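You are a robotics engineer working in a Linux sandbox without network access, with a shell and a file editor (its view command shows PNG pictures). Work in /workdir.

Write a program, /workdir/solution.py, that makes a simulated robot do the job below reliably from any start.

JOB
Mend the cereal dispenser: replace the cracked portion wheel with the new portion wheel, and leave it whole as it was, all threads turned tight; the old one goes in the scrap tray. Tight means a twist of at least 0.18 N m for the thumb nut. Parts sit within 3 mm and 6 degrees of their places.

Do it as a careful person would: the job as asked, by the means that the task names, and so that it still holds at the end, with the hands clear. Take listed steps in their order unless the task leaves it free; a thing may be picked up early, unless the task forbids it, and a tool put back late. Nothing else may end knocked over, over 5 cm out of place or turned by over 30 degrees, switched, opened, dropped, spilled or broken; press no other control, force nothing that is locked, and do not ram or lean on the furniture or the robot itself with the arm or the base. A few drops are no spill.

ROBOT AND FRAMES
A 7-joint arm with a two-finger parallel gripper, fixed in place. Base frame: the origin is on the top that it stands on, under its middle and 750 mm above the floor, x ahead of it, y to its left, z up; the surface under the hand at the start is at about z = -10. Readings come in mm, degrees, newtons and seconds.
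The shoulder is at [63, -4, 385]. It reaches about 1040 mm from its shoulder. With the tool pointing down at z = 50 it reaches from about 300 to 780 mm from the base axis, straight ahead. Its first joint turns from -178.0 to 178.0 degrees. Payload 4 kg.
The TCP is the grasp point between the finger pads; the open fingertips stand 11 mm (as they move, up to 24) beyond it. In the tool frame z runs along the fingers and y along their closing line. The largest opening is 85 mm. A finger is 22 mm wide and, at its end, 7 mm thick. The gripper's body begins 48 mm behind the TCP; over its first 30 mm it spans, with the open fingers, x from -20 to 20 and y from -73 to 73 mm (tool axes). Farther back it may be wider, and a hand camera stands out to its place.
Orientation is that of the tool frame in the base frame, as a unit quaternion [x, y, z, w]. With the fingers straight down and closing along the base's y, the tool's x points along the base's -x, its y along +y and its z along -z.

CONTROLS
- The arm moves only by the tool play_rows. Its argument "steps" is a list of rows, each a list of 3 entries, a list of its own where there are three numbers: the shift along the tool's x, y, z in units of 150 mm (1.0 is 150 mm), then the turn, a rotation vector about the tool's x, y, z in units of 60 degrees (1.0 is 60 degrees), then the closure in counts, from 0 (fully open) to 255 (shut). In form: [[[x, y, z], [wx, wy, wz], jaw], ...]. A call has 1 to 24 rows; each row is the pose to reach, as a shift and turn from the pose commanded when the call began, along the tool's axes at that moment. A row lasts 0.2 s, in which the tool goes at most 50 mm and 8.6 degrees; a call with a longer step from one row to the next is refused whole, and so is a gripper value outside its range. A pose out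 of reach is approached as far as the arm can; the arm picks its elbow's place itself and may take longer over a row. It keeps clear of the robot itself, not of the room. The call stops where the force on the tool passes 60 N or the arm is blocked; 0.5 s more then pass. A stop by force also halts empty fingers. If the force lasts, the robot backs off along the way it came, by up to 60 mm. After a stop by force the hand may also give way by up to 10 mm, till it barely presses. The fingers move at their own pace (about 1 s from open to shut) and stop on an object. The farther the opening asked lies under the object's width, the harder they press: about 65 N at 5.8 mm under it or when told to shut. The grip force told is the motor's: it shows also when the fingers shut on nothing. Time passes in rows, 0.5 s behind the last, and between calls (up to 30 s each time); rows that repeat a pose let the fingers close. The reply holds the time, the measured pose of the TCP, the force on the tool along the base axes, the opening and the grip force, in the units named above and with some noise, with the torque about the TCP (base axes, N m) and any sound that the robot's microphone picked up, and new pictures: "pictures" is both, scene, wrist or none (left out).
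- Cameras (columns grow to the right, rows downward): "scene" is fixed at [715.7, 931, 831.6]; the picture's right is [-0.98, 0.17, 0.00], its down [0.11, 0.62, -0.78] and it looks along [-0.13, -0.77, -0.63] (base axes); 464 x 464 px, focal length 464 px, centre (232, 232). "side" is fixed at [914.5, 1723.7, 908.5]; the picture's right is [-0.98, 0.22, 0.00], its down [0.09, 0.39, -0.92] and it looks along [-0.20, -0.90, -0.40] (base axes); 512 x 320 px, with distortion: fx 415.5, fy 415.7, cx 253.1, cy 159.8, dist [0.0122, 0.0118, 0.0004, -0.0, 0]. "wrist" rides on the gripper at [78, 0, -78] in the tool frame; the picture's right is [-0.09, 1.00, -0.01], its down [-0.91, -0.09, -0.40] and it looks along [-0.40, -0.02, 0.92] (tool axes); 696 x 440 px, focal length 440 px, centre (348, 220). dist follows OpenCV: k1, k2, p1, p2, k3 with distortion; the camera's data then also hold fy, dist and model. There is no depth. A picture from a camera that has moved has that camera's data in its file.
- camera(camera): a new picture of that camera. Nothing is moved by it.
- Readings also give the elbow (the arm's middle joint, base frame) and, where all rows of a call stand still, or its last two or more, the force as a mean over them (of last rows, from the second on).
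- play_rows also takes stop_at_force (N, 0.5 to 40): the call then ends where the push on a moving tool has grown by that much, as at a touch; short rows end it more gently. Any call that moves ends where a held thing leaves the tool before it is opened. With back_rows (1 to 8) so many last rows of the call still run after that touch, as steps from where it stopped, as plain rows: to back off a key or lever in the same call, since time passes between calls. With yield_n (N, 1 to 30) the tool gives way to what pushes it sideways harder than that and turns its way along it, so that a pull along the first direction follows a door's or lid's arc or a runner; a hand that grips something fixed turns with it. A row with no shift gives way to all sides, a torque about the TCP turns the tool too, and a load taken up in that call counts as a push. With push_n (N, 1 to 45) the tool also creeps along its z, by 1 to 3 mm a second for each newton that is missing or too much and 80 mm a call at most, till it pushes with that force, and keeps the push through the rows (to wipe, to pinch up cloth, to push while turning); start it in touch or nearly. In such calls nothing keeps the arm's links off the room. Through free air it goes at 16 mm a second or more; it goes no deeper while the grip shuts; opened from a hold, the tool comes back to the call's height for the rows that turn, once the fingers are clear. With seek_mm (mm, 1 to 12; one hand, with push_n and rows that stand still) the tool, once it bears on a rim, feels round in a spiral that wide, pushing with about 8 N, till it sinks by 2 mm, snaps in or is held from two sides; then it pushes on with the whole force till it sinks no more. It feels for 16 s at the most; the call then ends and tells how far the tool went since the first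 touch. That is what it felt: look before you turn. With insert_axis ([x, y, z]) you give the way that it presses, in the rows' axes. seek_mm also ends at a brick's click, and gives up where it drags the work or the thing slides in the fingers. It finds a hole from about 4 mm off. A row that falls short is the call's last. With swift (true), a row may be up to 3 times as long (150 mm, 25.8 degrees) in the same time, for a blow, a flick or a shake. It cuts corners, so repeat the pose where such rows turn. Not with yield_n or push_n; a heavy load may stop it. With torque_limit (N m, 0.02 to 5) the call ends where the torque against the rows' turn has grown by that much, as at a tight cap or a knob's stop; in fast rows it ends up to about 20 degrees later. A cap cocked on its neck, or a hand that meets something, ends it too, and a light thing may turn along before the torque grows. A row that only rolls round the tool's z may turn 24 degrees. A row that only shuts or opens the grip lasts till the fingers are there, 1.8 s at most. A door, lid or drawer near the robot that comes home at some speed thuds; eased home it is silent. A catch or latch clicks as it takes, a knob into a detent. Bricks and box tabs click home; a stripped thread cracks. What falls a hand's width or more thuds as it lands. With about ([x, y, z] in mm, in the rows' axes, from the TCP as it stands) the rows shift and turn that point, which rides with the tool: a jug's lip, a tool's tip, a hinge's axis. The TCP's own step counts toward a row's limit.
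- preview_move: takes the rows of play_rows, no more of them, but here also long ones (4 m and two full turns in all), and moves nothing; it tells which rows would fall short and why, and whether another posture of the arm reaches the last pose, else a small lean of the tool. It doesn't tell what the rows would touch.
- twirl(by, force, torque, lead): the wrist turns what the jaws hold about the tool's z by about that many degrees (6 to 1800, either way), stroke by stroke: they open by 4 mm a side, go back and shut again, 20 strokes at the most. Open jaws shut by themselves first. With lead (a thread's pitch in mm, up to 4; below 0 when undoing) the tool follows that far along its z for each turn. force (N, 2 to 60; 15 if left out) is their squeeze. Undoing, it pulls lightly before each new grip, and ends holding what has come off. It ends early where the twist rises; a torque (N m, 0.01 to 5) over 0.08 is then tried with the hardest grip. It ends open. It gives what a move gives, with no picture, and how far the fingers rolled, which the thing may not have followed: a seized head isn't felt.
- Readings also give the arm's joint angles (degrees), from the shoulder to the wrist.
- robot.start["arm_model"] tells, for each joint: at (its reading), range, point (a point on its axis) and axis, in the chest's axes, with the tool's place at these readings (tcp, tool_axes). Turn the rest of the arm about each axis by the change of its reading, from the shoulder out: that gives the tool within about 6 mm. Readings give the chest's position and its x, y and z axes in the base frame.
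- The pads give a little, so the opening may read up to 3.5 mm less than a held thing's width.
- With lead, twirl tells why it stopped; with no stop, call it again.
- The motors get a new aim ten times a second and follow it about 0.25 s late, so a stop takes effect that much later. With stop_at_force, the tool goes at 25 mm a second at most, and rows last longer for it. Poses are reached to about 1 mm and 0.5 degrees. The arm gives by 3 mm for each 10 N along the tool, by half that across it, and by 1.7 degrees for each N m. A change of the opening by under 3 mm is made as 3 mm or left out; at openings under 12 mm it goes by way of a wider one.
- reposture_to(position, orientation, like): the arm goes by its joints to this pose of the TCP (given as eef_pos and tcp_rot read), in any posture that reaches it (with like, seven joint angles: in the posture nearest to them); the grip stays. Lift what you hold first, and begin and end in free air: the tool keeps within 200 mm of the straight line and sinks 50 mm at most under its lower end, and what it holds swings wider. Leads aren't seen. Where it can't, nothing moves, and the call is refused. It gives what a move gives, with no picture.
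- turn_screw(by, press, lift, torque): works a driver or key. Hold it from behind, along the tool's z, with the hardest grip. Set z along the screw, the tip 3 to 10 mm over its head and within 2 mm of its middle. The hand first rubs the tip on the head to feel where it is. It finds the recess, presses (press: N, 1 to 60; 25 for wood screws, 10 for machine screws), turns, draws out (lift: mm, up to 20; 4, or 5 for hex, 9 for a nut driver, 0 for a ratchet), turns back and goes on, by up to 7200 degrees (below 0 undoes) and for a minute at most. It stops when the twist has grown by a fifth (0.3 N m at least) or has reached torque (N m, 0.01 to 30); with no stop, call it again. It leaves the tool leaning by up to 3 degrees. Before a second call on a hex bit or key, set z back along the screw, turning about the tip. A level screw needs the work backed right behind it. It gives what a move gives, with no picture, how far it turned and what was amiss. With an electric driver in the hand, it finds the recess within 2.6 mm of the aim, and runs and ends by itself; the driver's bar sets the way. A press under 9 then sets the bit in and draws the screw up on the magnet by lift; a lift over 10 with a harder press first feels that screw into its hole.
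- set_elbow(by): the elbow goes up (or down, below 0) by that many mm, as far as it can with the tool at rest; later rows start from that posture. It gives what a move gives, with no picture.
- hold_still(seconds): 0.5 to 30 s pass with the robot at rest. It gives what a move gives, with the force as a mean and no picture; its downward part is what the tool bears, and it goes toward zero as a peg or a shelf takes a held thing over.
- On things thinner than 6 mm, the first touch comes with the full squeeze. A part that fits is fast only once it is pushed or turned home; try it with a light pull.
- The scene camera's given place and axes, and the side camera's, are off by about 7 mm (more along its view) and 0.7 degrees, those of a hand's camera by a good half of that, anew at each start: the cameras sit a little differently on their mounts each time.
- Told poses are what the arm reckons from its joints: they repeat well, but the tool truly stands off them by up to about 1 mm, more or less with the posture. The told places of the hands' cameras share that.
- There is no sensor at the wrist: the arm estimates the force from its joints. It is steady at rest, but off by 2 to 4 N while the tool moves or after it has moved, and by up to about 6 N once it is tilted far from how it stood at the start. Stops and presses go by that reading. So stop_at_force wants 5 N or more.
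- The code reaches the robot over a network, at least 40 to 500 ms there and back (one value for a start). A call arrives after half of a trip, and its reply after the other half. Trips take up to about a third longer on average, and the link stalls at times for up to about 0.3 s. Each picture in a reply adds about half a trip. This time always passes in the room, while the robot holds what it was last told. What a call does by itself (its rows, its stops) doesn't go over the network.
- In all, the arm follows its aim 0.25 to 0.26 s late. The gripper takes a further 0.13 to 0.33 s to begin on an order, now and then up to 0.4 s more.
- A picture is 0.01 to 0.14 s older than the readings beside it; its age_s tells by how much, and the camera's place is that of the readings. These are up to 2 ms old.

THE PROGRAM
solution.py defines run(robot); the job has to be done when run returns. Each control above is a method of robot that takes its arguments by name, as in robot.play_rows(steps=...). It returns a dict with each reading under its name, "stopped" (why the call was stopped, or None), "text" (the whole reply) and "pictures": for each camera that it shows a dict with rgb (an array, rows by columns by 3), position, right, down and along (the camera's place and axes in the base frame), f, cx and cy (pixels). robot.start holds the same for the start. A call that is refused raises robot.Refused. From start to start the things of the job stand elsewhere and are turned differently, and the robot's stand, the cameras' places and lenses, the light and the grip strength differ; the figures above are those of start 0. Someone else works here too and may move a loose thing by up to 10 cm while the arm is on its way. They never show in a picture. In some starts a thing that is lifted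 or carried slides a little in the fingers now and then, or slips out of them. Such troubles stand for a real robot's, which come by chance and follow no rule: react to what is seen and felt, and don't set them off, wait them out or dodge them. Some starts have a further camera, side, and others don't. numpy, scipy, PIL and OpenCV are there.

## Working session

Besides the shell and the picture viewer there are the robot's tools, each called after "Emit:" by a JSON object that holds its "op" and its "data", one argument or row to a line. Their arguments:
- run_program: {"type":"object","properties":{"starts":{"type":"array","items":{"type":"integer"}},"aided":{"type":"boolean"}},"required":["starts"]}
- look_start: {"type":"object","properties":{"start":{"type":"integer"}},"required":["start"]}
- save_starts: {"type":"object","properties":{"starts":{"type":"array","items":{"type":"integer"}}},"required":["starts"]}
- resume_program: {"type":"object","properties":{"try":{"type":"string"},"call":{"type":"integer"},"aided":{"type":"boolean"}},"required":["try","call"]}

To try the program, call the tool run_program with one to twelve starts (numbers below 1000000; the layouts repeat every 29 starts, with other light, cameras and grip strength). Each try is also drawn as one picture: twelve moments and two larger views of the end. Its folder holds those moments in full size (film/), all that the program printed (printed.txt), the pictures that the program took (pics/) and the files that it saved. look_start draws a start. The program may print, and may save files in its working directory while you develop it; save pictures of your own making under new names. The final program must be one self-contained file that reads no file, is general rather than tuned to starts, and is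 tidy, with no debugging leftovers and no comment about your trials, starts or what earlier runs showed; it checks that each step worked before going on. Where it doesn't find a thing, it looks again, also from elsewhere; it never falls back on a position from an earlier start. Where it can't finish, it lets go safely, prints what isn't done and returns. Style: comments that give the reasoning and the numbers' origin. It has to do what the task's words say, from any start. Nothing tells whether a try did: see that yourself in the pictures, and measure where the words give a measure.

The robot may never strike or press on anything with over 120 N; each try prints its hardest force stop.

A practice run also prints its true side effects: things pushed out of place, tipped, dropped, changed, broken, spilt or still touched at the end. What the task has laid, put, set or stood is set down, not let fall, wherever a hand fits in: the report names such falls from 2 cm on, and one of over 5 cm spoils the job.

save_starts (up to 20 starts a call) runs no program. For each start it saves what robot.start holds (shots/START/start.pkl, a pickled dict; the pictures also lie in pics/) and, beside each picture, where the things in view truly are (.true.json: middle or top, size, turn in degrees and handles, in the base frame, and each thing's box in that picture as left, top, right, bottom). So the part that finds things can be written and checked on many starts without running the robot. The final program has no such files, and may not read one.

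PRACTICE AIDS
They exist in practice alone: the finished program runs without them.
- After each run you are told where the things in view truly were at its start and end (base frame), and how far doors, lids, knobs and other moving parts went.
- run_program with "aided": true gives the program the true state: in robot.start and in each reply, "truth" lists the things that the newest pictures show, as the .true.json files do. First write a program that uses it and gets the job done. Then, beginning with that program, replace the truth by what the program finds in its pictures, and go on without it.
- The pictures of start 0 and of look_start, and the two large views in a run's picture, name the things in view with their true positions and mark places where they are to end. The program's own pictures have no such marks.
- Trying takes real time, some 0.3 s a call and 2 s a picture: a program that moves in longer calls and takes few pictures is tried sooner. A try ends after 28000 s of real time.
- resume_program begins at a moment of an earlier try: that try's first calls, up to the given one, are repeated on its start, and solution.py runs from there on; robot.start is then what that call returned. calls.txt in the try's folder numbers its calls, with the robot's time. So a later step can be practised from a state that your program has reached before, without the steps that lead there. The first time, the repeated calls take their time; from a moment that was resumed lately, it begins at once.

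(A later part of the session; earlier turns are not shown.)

View /workdir/runs/050_start124/film.png

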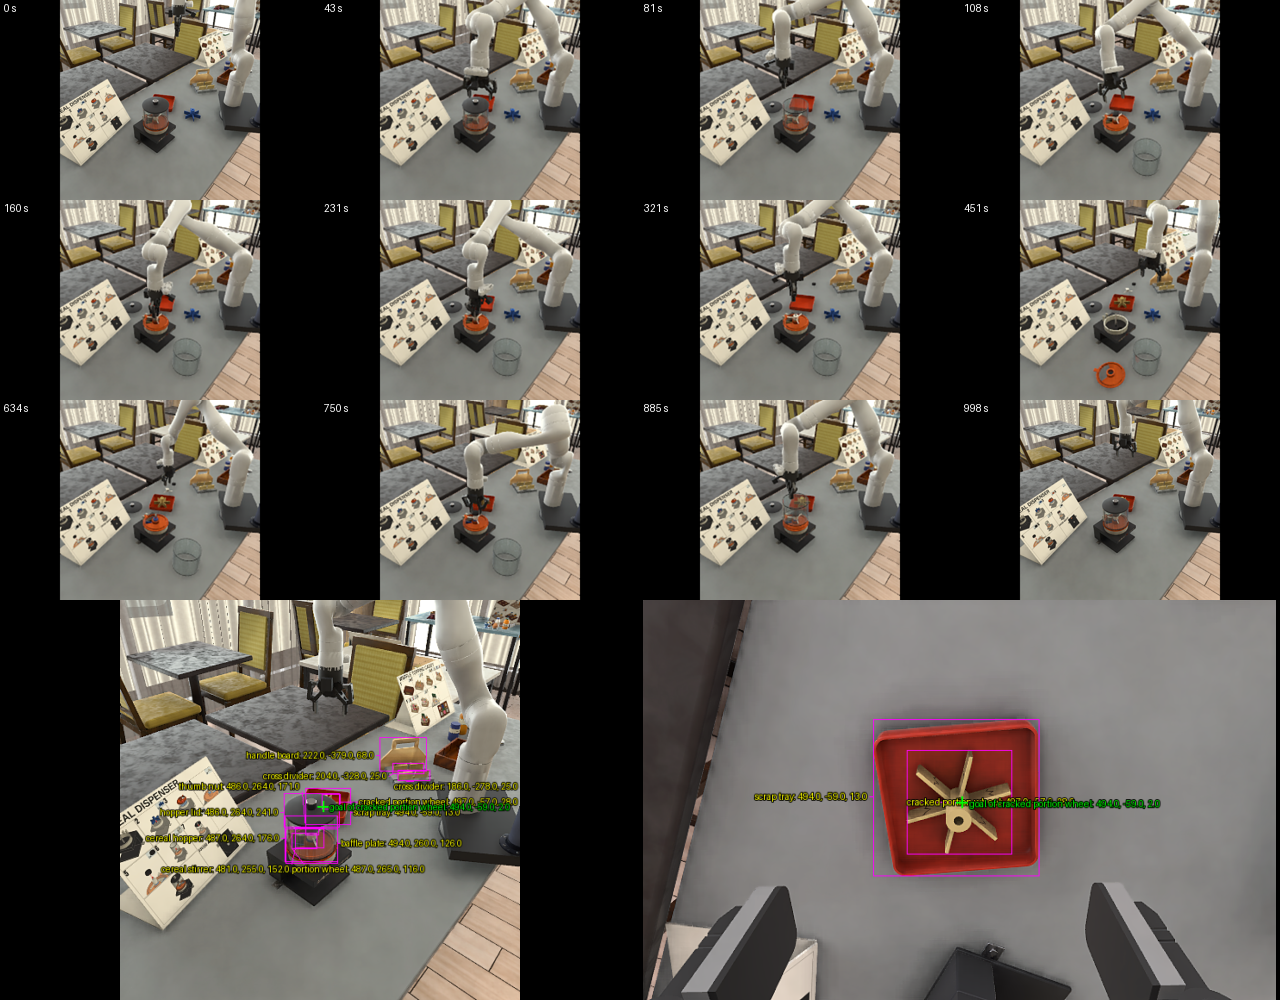

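View /workdir/runs/050_start134/film.png

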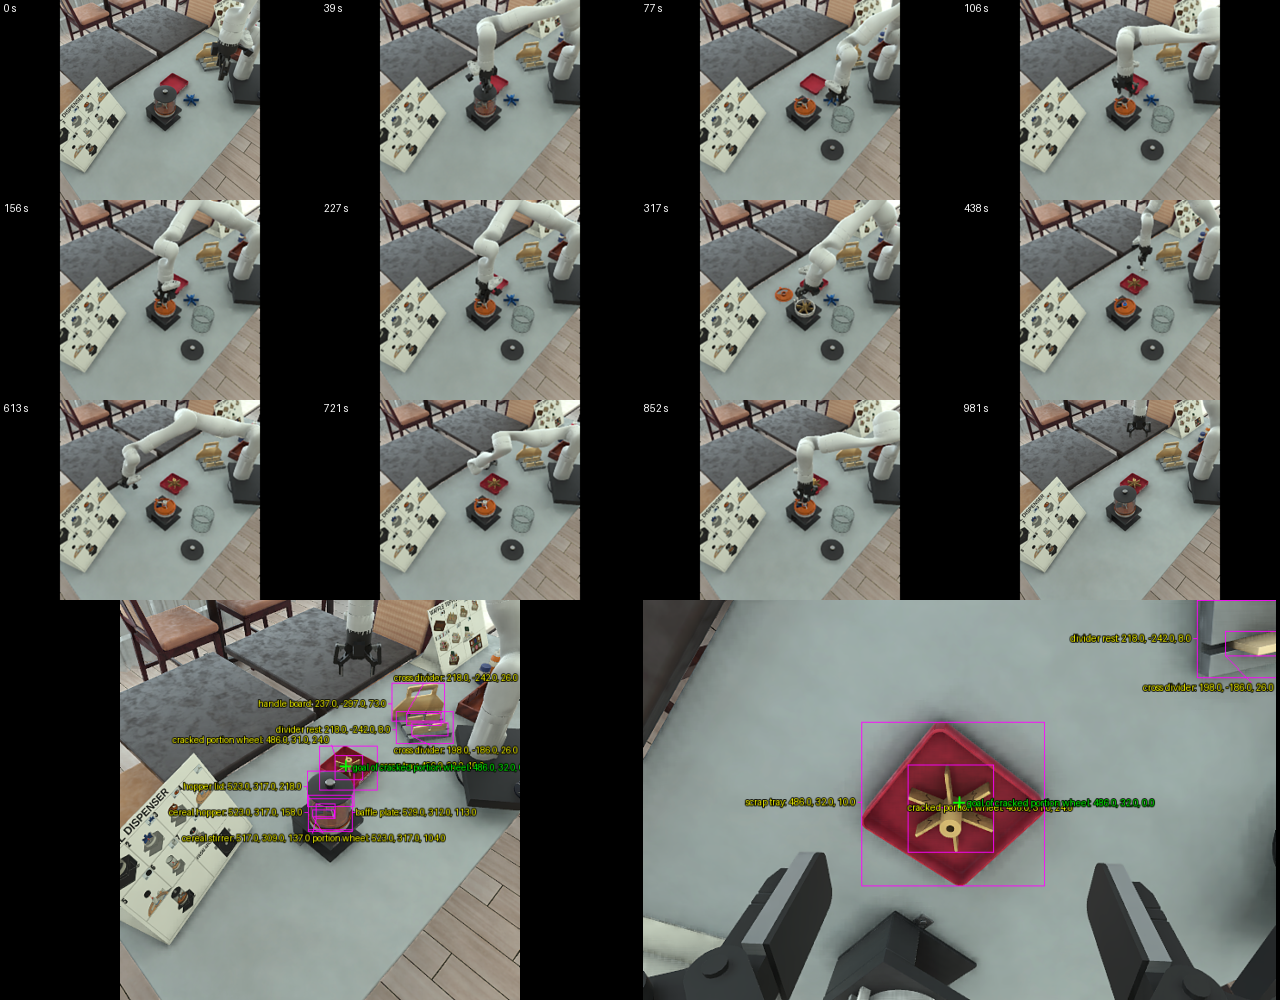

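```bash
cd /workdir && cp solution.py final_v2.py && ls runs/050_start134 && grep -n "torque_limit" runs/050_start134/calls.txt | tail -1 | cut -c1-300; tail -3 runs/050_start134/calls.txt | cut -c1-300; echo "--- leftovers:"; grep -n -i "trace\|truth\|pickle\|open(\|bench\|trial\|debug\|earlier run\|start [0-9]" solution.py; grep -n "print(" solution.py
```

```text
calls.txt
film
film.png
pics
printed.txt
solution.py
476 974.9 s camera
477 980.3 s play_rows
478 980.4 s camera
--- leftovers:
1813:                print(f"Could not {name}: {trouble}.")
1828:            print("Giving up. Not done: " + "; ".join(name for name, _ in steps[count:]) + ".")
1830:    print("The dispenser is mended, and the cracked wheel is in the scrap tray.")
```

```bash
cd /workdir && cmp solution.py final_v2.py && python3 - <<'E'
import glob,cv2,numpy as np
f=sorted(glob.glob('runs/050_start124/pics/*_wrist.png'),key=lambda f:int(f.split('/')[-1].split('_')[0]))
ims=[np.uint8(255*(cv2.imread(x)/255)**.6) for x in (f[3],f[4],f[-3],f[-2])]
cv2.imwrite('v/lid124.png',cv2.resize(np.vstack([np.hstack(ims[:2]),np.hstack(ims[2:])]),None,fx=.85,fy=.85,interpolation=cv2.INTER_AREA)); print(len(f))
E
```

```text
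65
```

Emit:
{"op": "run_program", "data": {
  "starts": [135,136,137,138,139,140,141,142,143,144,145,146]
}}

```text
start 135: the program ran to its end; ended at 740 s after 351 calls; force stops 0; side effects: none; picture: runs/051_start135/film.png
truly, at the start (base frame, mm): portion wheel middle [490.0, 117.0, 17.0], turned -88.0 degrees; baffle plate middle [616.0, 238.0, 115.0], turned -136.0 degrees; cereal stirrer middle [603.0, 237.0, 140.0], turned -136.0 degrees; cereal hopper middle [610.0, 244.0, 162.0], turned -136.0 degrees; hopper lid middle [610.0, 244.0, 225.0], turned -136.0 degrees; thumb nut middle [610.0, 244.0, 158.0], turned -136.0 degrees; cracked portion wheel middle [610.0, 244.0, 105.0], turned -136.0 degrees; scrap top [595.0, -44.0, -5.0], turned -156.0 degrees
truly, at the end (base frame, mm): portion wheel middle [610.0, 244.0, 105.0], turned -135.0 degrees; baffle plate middle [616.0, 238.0, 115.0], turned -136.0 degrees; cereal stirrer middle [603.0, 237.0, 140.0], turned -137.0 degrees; cereal hopper middle [610.0, 244.0, 162.0], turned -135.0 degrees; hopper lid middle [610.0, 244.0, 225.0], turned -137.0 degrees; thumb nut middle [610.0, 244.0, 158.0], turned -45.0 degrees; cracked portion wheel middle [595.0, -42.0, 20.0], turned -129.0 degrees; scrap top [595.0, -44.0, -5.0], turned -156.0 degrees; scrap tray middle [595.0, -44.0, 5.0], turned -156.0 degrees
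The dispenser is mended, and the cracked wheel is in the scrap tray.

start 136: the program ran to its end; ended at 699 s after 332 calls; force stops 0; side effects: none; picture: runs/051_start136/film.png
truly, at the start (base frame, mm): portion wheel middle [506.0, 63.0, 20.0], turned 64.0 degrees; baffle plate middle [532.0, 242.0, 113.0], turned -129.0 degrees; cereal stirrer middle [520.0, 240.0, 137.0], turned -129.0 degrees; cereal hopper middle [526.0, 247.0, 158.0], turned -129.0 degrees; hopper lid middle [526.0, 247.0, 217.0], turned -129.0 degrees; thumb nut middle [526.0, 247.0, 154.0], turned -129.0 degrees; cracked portion wheel middle [526.0, 247.0, 103.0], turned -129.0 degrees; scrap top [457.0, -111.0, 0.0], turned -107.0 degrees
truly, at the end (base frame, mm): portion wheel middle [526.0, 247.0, 103.0], turned 51.0 degrees; baffle plate middle [533.0, 242.0, 113.0], turned -129.0 degrees; cereal stirrer middle [520.0, 240.0, 137.0], turned -129.0 degrees; cereal hopper middle [527.0, 247.0, 158.0], turned -129.0 degrees; hopper lid middle [527.0, 248.0, 217.0], turned -128.0 degrees; thumb nut middle [526.0, 247.0, 154.0], turned -50.0 degrees; cracked portion wheel middle [459.0, -109.0, 24.0], turned 179.0 degrees; scrap top [457.0, -111.0, 0.0], turned -107.0 degrees; scrap tray middle [457.0, -111.0, 12.0], turned -107.0 degrees
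The dispenser is mended, and the cracked wheel is in the scrap tray.

start 137: the program ran to its end; ended at 758 s after 391 calls; force stops 0; side effects: none; picture: runs/051_start137/film.png
truly, at the start (base frame, mm): portion wheel middle [267.0, -318.0, 19.0], turned -32.0 degrees; baffle plate middle [402.0, -297.0, 114.0], turned 169.0 degrees; cereal stirrer middle [394.0, -288.0, 139.0], turned 169.0 degrees; cereal hopper middle [403.0, -289.0, 161.0], turned 169.0 degrees; hopper lid middle [403.0, -289.0, 221.0], turned 169.0 degrees; thumb nut middle [403.0, -289.0, 156.0], turned 169.0 degrees; cracked portion wheel middle [403.0, -289.0, 105.0], turned 169.0 degrees
truly, at the end (base frame, mm): portion wheel middle [404.0, -290.0, 105.0], turned -71.0 degrees; baffle plate middle [402.0, -298.0, 114.0], turned 169.0 degrees; cereal stirrer middle [394.0, -288.0, 139.0], turned 169.0 degrees; cereal hopper middle [404.0, -290.0, 161.0], turned -169.0 degrees; hopper lid middle [404.0, -290.0, 221.0], turned 169.0 degrees; thumb nut middle [403.0, -289.0, 156.0], turned -146.0 degrees; cracked portion wheel middle [101.0, -261.0, 24.0], turned -4.0 degrees; scrap top [100.0, -261.0, -1.0], turned 142.0 degrees; scrap tray middle [100.0, -261.0, 11.0], turned 142.0 degrees; handle board middle [-223.0, -315.0, 69.0], turned -175.0 degrees; cross divider middle [-228.0, -258.0, 24.0], turned -175.0 degrees; divider rest middle [-228.0, -258.0, 6.0], turned -175.0 degrees
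Could not put on the hopper: the arm did not arrive: stopped in row 4: the held thing left the tool; the commanded pose is now the measured one.
The dispenser is mended, and the cracked wheel is in the scrap tray.

start 138: the program ran to its end; ended at 717 s after 340 calls; force stops 0; side effects: none; picture: runs/051_start138/film.png
truly, at the start (base frame, mm): portion wheel middle [455.0, 321.0, 20.0], turned 30.0 degrees; baffle plate middle [609.0, 412.0, 120.0], turned -127.0 degrees; cereal stirrer middle [596.0, 409.0, 146.0], turned -127.0 degrees; cereal hopper middle [602.0, 417.0, 169.0], turned -127.0 degrees; hopper lid middle [602.0, 417.0, 233.0], turned -127.0 degrees; thumb nut middle [602.0, 417.0, 164.0], turned -127.0 degrees; cracked portion wheel middle [602.0, 417.0, 110.0], turned -127.0 degrees; scrap top [455.0, 44.0, -2.0], turned -128.0 degrees; handle board middle [304.0, -163.0, 61.0], turned -139.0 degrees; cross divider middle [270.0, -124.0, 20.0], turned -139.0 degrees; scrap tray middle [455.0, 44.0, 8.0], turned -128.0 degrees; cross divider middle [236.0, -85.0, 20.0], turned -139.0 degrees; divider rest middle [270.0, -124.0, 4.0], turned -139.0 degrees
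truly, at the end (base frame, mm): portion wheel middle [602.0, 417.0, 110.0], turned -7.0 degrees; baffle plate middle [609.0, 412.0, 120.0], turned -127.0 degrees; cereal stirrer middle [596.0, 409.0, 146.0], turned -127.0 degrees; cereal hopper middle [602.0, 417.0, 169.0], turned -128.0 degrees; hopper lid middle [602.0, 417.0, 233.0], turned -127.0 degrees; thumb nut middle [602.0, 417.0, 164.0], turned 24.0 degrees; cracked portion wheel middle [454.0, 44.0, 24.0], turned -159.0 degrees; scrap top [455.0, 44.0, -2.0], turned -128.0 degrees; scrap tray middle [455.0, 44.0, 8.0], turned -128.0 degrees; cross divider middle [236.0, -85.0, 20.0], turned -139.0 degrees; handle board middle [304.0, -163.0, 61.0], turned -139.0 degrees; cross divider middle [270.0, -124.0, 20.0], turned -139.0 degrees; divider rest middle [270.0, -124.0, 4.0], turned -139.0 degrees
The dispenser is mended, and the cracked wheel is in the scrap tray.

start 139: the program ran to its end; ended at 859 s after 422 calls; force stops 0; side effects: none; picture: runs/051_start139/film.png
truly, at the start (base frame, mm): portion wheel middle [259.0, 158.0, 15.0], turned -149.0 degrees; baffle plate middle [511.0, 156.0, 110.0], turned -143.0 degrees; cereal stirrer middle [499.0, 157.0, 135.0], turned -143.0 degrees; cereal hopper middle [507.0, 162.0, 157.0], turned -143.0 degrees; hopper lid middle [507.0, 162.0, 218.0], turned -143.0 degrees; thumb nut middle [507.0, 162.0, 153.0], turned -143.0 degrees; cracked portion wheel middle [507.0, 162.0, 101.0], turned -143.0 degrees; scrap top [383.0, -52.0, -6.0], turned -107.0 degrees
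truly, at the end (base frame, mm): portion wheel middle [506.0, 163.0, 101.0], turned -141.0 degrees; baffle plate middle [512.0, 156.0, 110.0], turned -143.0 degrees; cereal stirrer middle [499.0, 157.0, 135.0], turned -142.0 degrees; cereal hopper middle [507.0, 163.0, 157.0], turned -143.0 degrees; hopper lid middle [507.0, 163.0, 218.0], turned -143.0 degrees; thumb nut middle [507.0, 162.0, 153.0], turned -16.0 degrees; cracked portion wheel middle [384.0, -51.0, 19.0], turned -179.0 degrees; scrap top [383.0, -52.0, -6.0], turned -107.0 degrees; scrap tray middle [383.0, -52.0, 5.0], turned -107.0 degrees; handle board middle [61.0, -315.0, 65.0], turned -167.0 degrees; cross divider middle [48.0, -259.0, 19.0], turned -167.0 degrees; cross divider middle [35.0, -203.0, 19.0], turned -167.0 degrees
Could not put on the stirrer: the stirrer does not sit right.
The dispenser is mended, and the cracked wheel is in the scrap tray.

start 140: the program ran to its end; ended at 687 s after 339 calls; force stops 0; side effects: none; picture: runs/051_start140/film.png
truly, at the start (base frame, mm): portion wheel middle [381.0, -140.0, 19.0], turned 7.0 degrees; baffle plate middle [496.0, -260.0, 113.0], turned 168.0 degrees; cereal stirrer middle [488.0, -250.0, 138.0], turned 168.0 degrees; cereal hopper middle [498.0, -252.0, 159.0], turned 168.0 degrees; hopper lid middle [498.0, -252.0, 220.0], turned 168.0 degrees; thumb nut middle [498.0, -252.0, 155.0], turned 168.0 degrees; cracked portion wheel middle [498.0, -252.0, 104.0], turned 168.0 degrees; scrap top [78.0, -262.0, -2.0], turned 166.0 degrees
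truly, at the end (base frame, mm): portion wheel middle [497.0, -252.0, 104.0], turned -13.0 degrees; baffle plate middle [495.0, -260.0, 113.0], turned 168.0 degrees; cereal stirrer middle [488.0, -249.0, 138.0], turned 166.0 degrees; cereal hopper middle [497.0, -252.0, 159.0], turned 166.0 degrees; hopper lid middle [498.0, -252.0, 220.0], turned 167.0 degrees; thumb nut middle [498.0, -252.0, 155.0], turned -151.0 degrees; cracked portion wheel middle [76.0, -262.0, 23.0], turned 177.0 degrees; scrap top [78.0, -262.0, -2.0], turned 166.0 degrees; handle board middle [-126.0, -254.0, 62.0], turned 154.0 degrees; cross divider middle [-103.0, -208.0, 20.0], turned 154.0 degrees; cross divider middle [-80.0, -161.0, 20.0], turned 154.0 degrees; divider rest middle [-103.0, -208.0, 4.0], turned 154.0 degrees; scrap tray middle [78.0, -262.0, 9.0], turned 166.0 degrees; toppings sign middle [-168.0, 12.0, 17.0], turned 157.0 degrees
The dispenser is mended, and the cracked wheel is in the scrap tray.

start 141: the program ran to its end; ended at 684 s after 331 calls; force stops 0; side effects: none; picture: runs/051_start141/film.png
truly, at the start (base frame, mm): portion wheel middle [518.0, 0.0, 19.0], turned 137.0 degrees; baffle plate middle [648.0, 112.0, 117.0], turned -147.0 degrees; cereal stirrer middle [635.0, 114.0, 142.0], turned -147.0 degrees; cereal hopper middle [644.0, 119.0, 165.0], turned -147.0 degrees; hopper lid middle [644.0, 119.0, 227.0], turned -147.0 degrees; thumb nut middle [644.0, 119.0, 160.0], turned -147.0 degrees; cracked portion wheel middle [644.0, 119.0, 107.0], turned -147.0 degrees; scrap top [438.0, -227.0, -2.0], turned -126.0 degrees
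truly, at the end (base frame, mm): portion wheel middle [644.0, 119.0, 107.0], turned 91.0 degrees; baffle plate middle [648.0, 112.0, 117.0], turned -147.0 degrees; cereal stirrer middle [635.0, 115.0, 142.0], turned -150.0 degrees; cereal hopper middle [643.0, 120.0, 165.0], turned -149.0 degrees; hopper lid middle [644.0, 120.0, 227.0], turned -147.0 degrees; thumb nut middle [644.0, 119.0, 160.0], turned -147.0 degrees; cracked portion wheel middle [439.0, -225.0, 23.0], turned 161.0 degrees; scrap top [438.0, -227.0, -2.0], turned -126.0 degrees; scrap tray middle [438.0, -227.0, 9.0], turned -126.0 degrees; handle board middle [180.0, -321.0, 71.0], turned -171.0 degrees; cross divider middle [161.0, -205.0, 24.0], turned -171.0 degrees; cross divider middle [171.0, -263.0, 24.0], turned -171.0 degrees
The dispenser is mended, and the cracked wheel is in the scrap tray.

start 142: the program ran to its end; ended at 652 s after 331 calls; force stops 0; side effects: none; picture: runs/051_start142/film.png
truly, at the start (base frame, mm): portion wheel middle [379.0, 80.0, 18.0], turned 70.0 degrees; baffle plate middle [560.0, 229.0, 114.0], turned -132.0 degrees; cereal stirrer middle [548.0, 228.0, 139.0], turned -132.0 degrees; cereal hopper middle [554.0, 235.0, 161.0], turned -132.0 degrees; hopper lid middle [554.0, 235.0, 223.0], turned -132.0 degrees; thumb nut middle [554.0, 235.0, 157.0], turned -132.0 degrees; cracked portion wheel middle [554.0, 235.0, 105.0], turned -132.0 degrees; scrap top [435.0, -99.0, -2.0], turned -127.0 degrees
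truly, at the end (base frame, mm): portion wheel middle [554.0, 235.0, 105.0], turned 45.0 degrees; baffle plate middle [560.0, 230.0, 114.0], turned -131.0 degrees; cereal stirrer middle [548.0, 228.0, 139.0], turned -132.0 degrees; cereal hopper middle [554.0, 235.0, 161.0], turned -133.0 degrees; hopper lid middle [554.0, 236.0, 223.0], turned -132.0 degrees; thumb nut middle [554.0, 235.0, 157.0], turned -70.0 degrees; cracked portion wheel middle [436.0, -97.0, 23.0], turned 161.0 degrees; scrap top [435.0, -99.0, -2.0], turned -127.0 degrees; scrap tray middle [435.0, -99.0, 10.0], turned -127.0 degrees; handle board middle [254.0, -261.0, 62.0], turned -78.0 degrees
The dispenser is mended, and the cracked wheel is in the scrap tray.

start 143: the program ran to its end; ended at 704 s after 324 calls; force stops 0; side effects: none; picture: runs/051_start143/film.png
truly, at the start (base frame, mm): portion wheel middle [472.0, 248.0, 23.0], turned 123.0 degrees; baffle plate middle [286.0, 310.0, 119.0], turned 7.0 degrees; cereal stirrer middle [296.0, 303.0, 144.0], turned 7.0 degrees; cereal hopper middle [287.0, 302.0, 166.0], turned 7.0 degrees; hopper lid middle [287.0, 302.0, 228.0], turned 7.0 degrees; thumb nut middle [287.0, 302.0, 161.0], turned 7.0 degrees; cracked portion wheel middle [287.0, 302.0, 109.0], turned 7.0 degrees; scrap top [680.0, 358.0, 2.0], turned 7.0 degrees
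truly, at the end (base frame, mm): portion wheel middle [287.0, 302.0, 109.0], turned 126.0 degrees; baffle plate middle [287.0, 311.0, 119.0], turned 7.0 degrees; cereal stirrer middle [297.0, 303.0, 144.0], turned 8.0 degrees; cereal hopper middle [287.0, 303.0, 166.0], turned 6.0 degrees; hopper lid middle [287.0, 302.0, 228.0], turned 6.0 degrees; thumb nut middle [287.0, 302.0, 161.0], turned 33.0 degrees; cracked portion wheel middle [684.0, 358.0, 27.0], turned -150.0 degrees; scrap top [680.0, 358.0, 2.0], turned 7.0 degrees; scrap tray middle [680.0, 358.0, 14.0], turned 7.0 degrees; handle board middle [897.0, 484.0, 64.0], turned -17.0 degrees; cross divider middle [868.0, 387.0, 23.0], turned -17.0 degrees; cross divider middle [883.0, 435.0, 23.0], turned -17.0 degrees; divider rest middle [883.0, 435.0, 7.0], turned -17.0 degrees
The dispenser is mended, and the cracked wheel is in the scrap tray.

start 144: the program ran to its end; ended at 843 s after 402 calls; force stops 0; side effects: none; picture: runs/051_start144/film.png
truly, at the start (base frame, mm): portion wheel middle [297.0, 168.0, 22.0], turned -25.0 degrees; baffle plate middle [390.0, 328.0, 116.0], turned -121.0 degrees; cereal stirrer middle [379.0, 323.0, 140.0], turned -121.0 degrees; cereal hopper middle [383.0, 332.0, 161.0], turned -121.0 degrees; hopper lid middle [383.0, 332.0, 221.0], turned -121.0 degrees; thumb nut middle [383.0, 332.0, 157.0], turned -121.0 degrees; cracked portion wheel middle [383.0, 332.0, 106.0], turned -121.0 degrees; scrap top [439.0, 71.0, 2.0], turned -142.0 degrees; scrap tray middle [439.0, 71.0, 13.0], turned -142.0 degrees
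truly, at the end (base frame, mm): portion wheel middle [384.0, 332.0, 106.0], turned -60.0 degrees; baffle plate middle [390.0, 329.0, 116.0], turned -120.0 degrees; cereal stirrer middle [379.0, 323.0, 140.0], turned -121.0 degrees; cereal hopper middle [383.0, 333.0, 161.0], turned -119.0 degrees; hopper lid middle [383.0, 332.0, 221.0], turned -121.0 degrees; thumb nut middle [383.0, 332.0, 157.0], turned -144.0 degrees; cracked portion wheel middle [439.0, 71.0, 26.0], turned 107.0 degrees; scrap top [439.0, 71.0, 2.0], turned -142.0 degrees; scrap tray middle [439.0, 71.0, 13.0], turned -142.0 degrees
The dispenser is mended, and the cracked wheel is in the scrap tray.

start 145: the program ran to its end; ended at 774 s after 327 calls; force stops 0; side effects: none; picture: runs/051_start145/film.png
truly, at the start (base frame, mm): portion wheel middle [403.0, 82.0, 15.0], turned 101.0 degrees; baffle plate middle [559.0, 138.0, 109.0], turned -143.0 degrees; cereal stirrer middle [547.0, 139.0, 133.0], turned -143.0 degrees; cereal hopper middle [555.0, 144.0, 155.0], turned -143.0 degrees; hopper lid middle [555.0, 144.0, 215.0], turned -143.0 degrees; thumb nut middle [555.0, 144.0, 150.0], turned -143.0 degrees; cracked portion wheel middle [555.0, 144.0, 99.0], turned -143.0 degrees; scrap top [311.0, -68.0, -5.0], turned -161.0 degrees
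truly, at the end (base frame, mm): portion wheel middle [555.0, 144.0, 99.0], turned 38.0 degrees; baffle plate middle [561.0, 138.0, 109.0], turned -143.0 degrees; cereal stirrer middle [547.0, 138.0, 133.0], turned -142.0 degrees; cereal hopper middle [556.0, 145.0, 155.0], turned -143.0 degrees; hopper lid middle [556.0, 145.0, 215.0], turned -142.0 degrees; thumb nut middle [555.0, 144.0, 150.0], turned -49.0 degrees; cracked portion wheel middle [312.0, -68.0, 19.0], turned 51.0 degrees; scrap top [311.0, -68.0, -5.0], turned -161.0 degrees; handle board middle [141.0, -329.0, 67.0], turned -159.0 degrees; scrap tray middle [311.0, -68.0, 7.0], turned -161.0 degrees; cross divider middle [121.0, -275.0, 20.0], turned -159.0 degrees; cross divider middle [101.0, -220.0, 20.0], turned -159.0 degrees; divider rest middle [121.0, -275.0, 2.0], turned -159.0 degrees; toppings sign middle [-54.0, -245.0, 11.0], turned 176.0 degrees
The dispenser is mended, and the cracked wheel is in the scrap tray.

start 146: the program ran to its end; ended at 800 s after 384 calls; force stops 0; side effects: none; picture: runs/051_start146/film.png
truly, at the start (base frame, mm): portion wheel middle [615.0, 293.0, 22.0], turned -159.0 degrees; baffle plate middle [457.0, 166.0, 115.0], turned -2.0 degrees; cereal stirrer middle [466.0, 158.0, 139.0], turned -2.0 degrees; cereal hopper middle [456.0, 158.0, 160.0], turned -2.0 degrees; hopper lid middle [456.0, 158.0, 220.0], turned -2.0 degrees; thumb nut middle [456.0, 158.0, 156.0], turned -2.0 degrees; cracked portion wheel middle [456.0, 158.0, 105.0], turned -2.0 degrees; scrap top [760.0, 134.0, 2.0], turned -11.0 degrees; leaflet middle [208.0, 413.0, 123.0], turned -5.0 degrees
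truly, at the end (base frame, mm): portion wheel middle [456.0, 158.0, 105.0], turned 177.0 degrees; baffle plate middle [457.0, 166.0, 115.0], turned -3.0 degrees; cereal stirrer middle [466.0, 158.0, 139.0], turned 0.0 degrees; cereal hopper middle [457.0, 158.0, 160.0], turned -1.0 degrees; hopper lid middle [457.0, 157.0, 220.0], turned -2.0 degrees; thumb nut middle [456.0, 158.0, 156.0], turned 43.0 degrees; cracked portion wheel middle [761.0, 136.0, 26.0], turned -39.0 degrees; scrap top [760.0, 134.0, 2.0], turned -11.0 degrees; scrap tray middle [760.0, 134.0, 13.0], turned -11.0 degrees
The dispenser is mended, and the cracked wheel is in the scrap tray.
```

View /workdir/v/lid124.png

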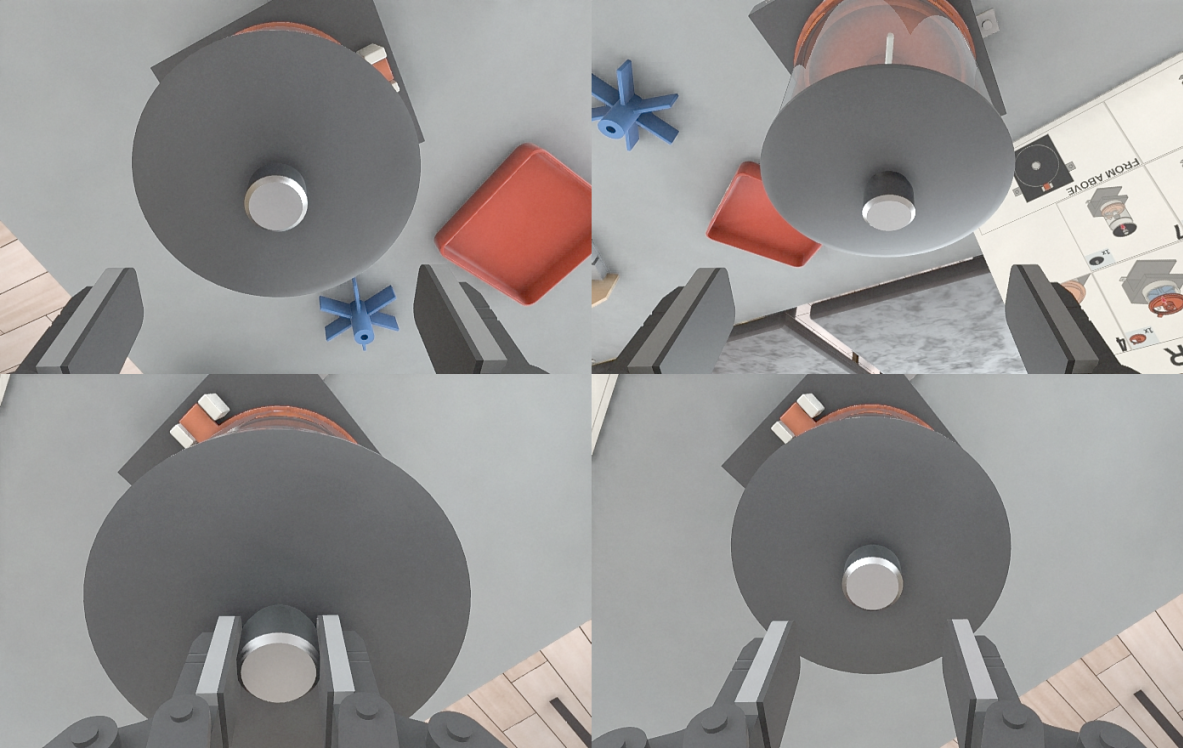

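```bash
cd /workdir && cmp solution.py runs/051_start146/solution.py && cmp solution.py runs/049_start121/solution.py && echo "solution.py is the file that ran in all 26 tries"; grep -H "Could not\|Giving" runs/049_*/printed.txt runs/05[01]_*/printed.txt | cut -c1-170
```

```text
solution.py is the file that ran in all 26 tries
runs/050_start124/printed.txt:Could not put on the lid: the arm did not arrive: stopped in row 21: the held thing left the tool; the commanded pose is now the measured on
runs/050_start134/printed.txt:Could not put on the thumb nut: the arm did not arrive: stopped in row 13: the held thing left the tool; the commanded pose is now the measu
runs/051_start137/printed.txt:Could not put on the hopper: the arm did not arrive: stopped in row 4: the held thing left the tool; the commanded pose is now the measured 
runs/051_start139/printed.txt:Could not put on the stirrer: the stirrer does not sit right.
```

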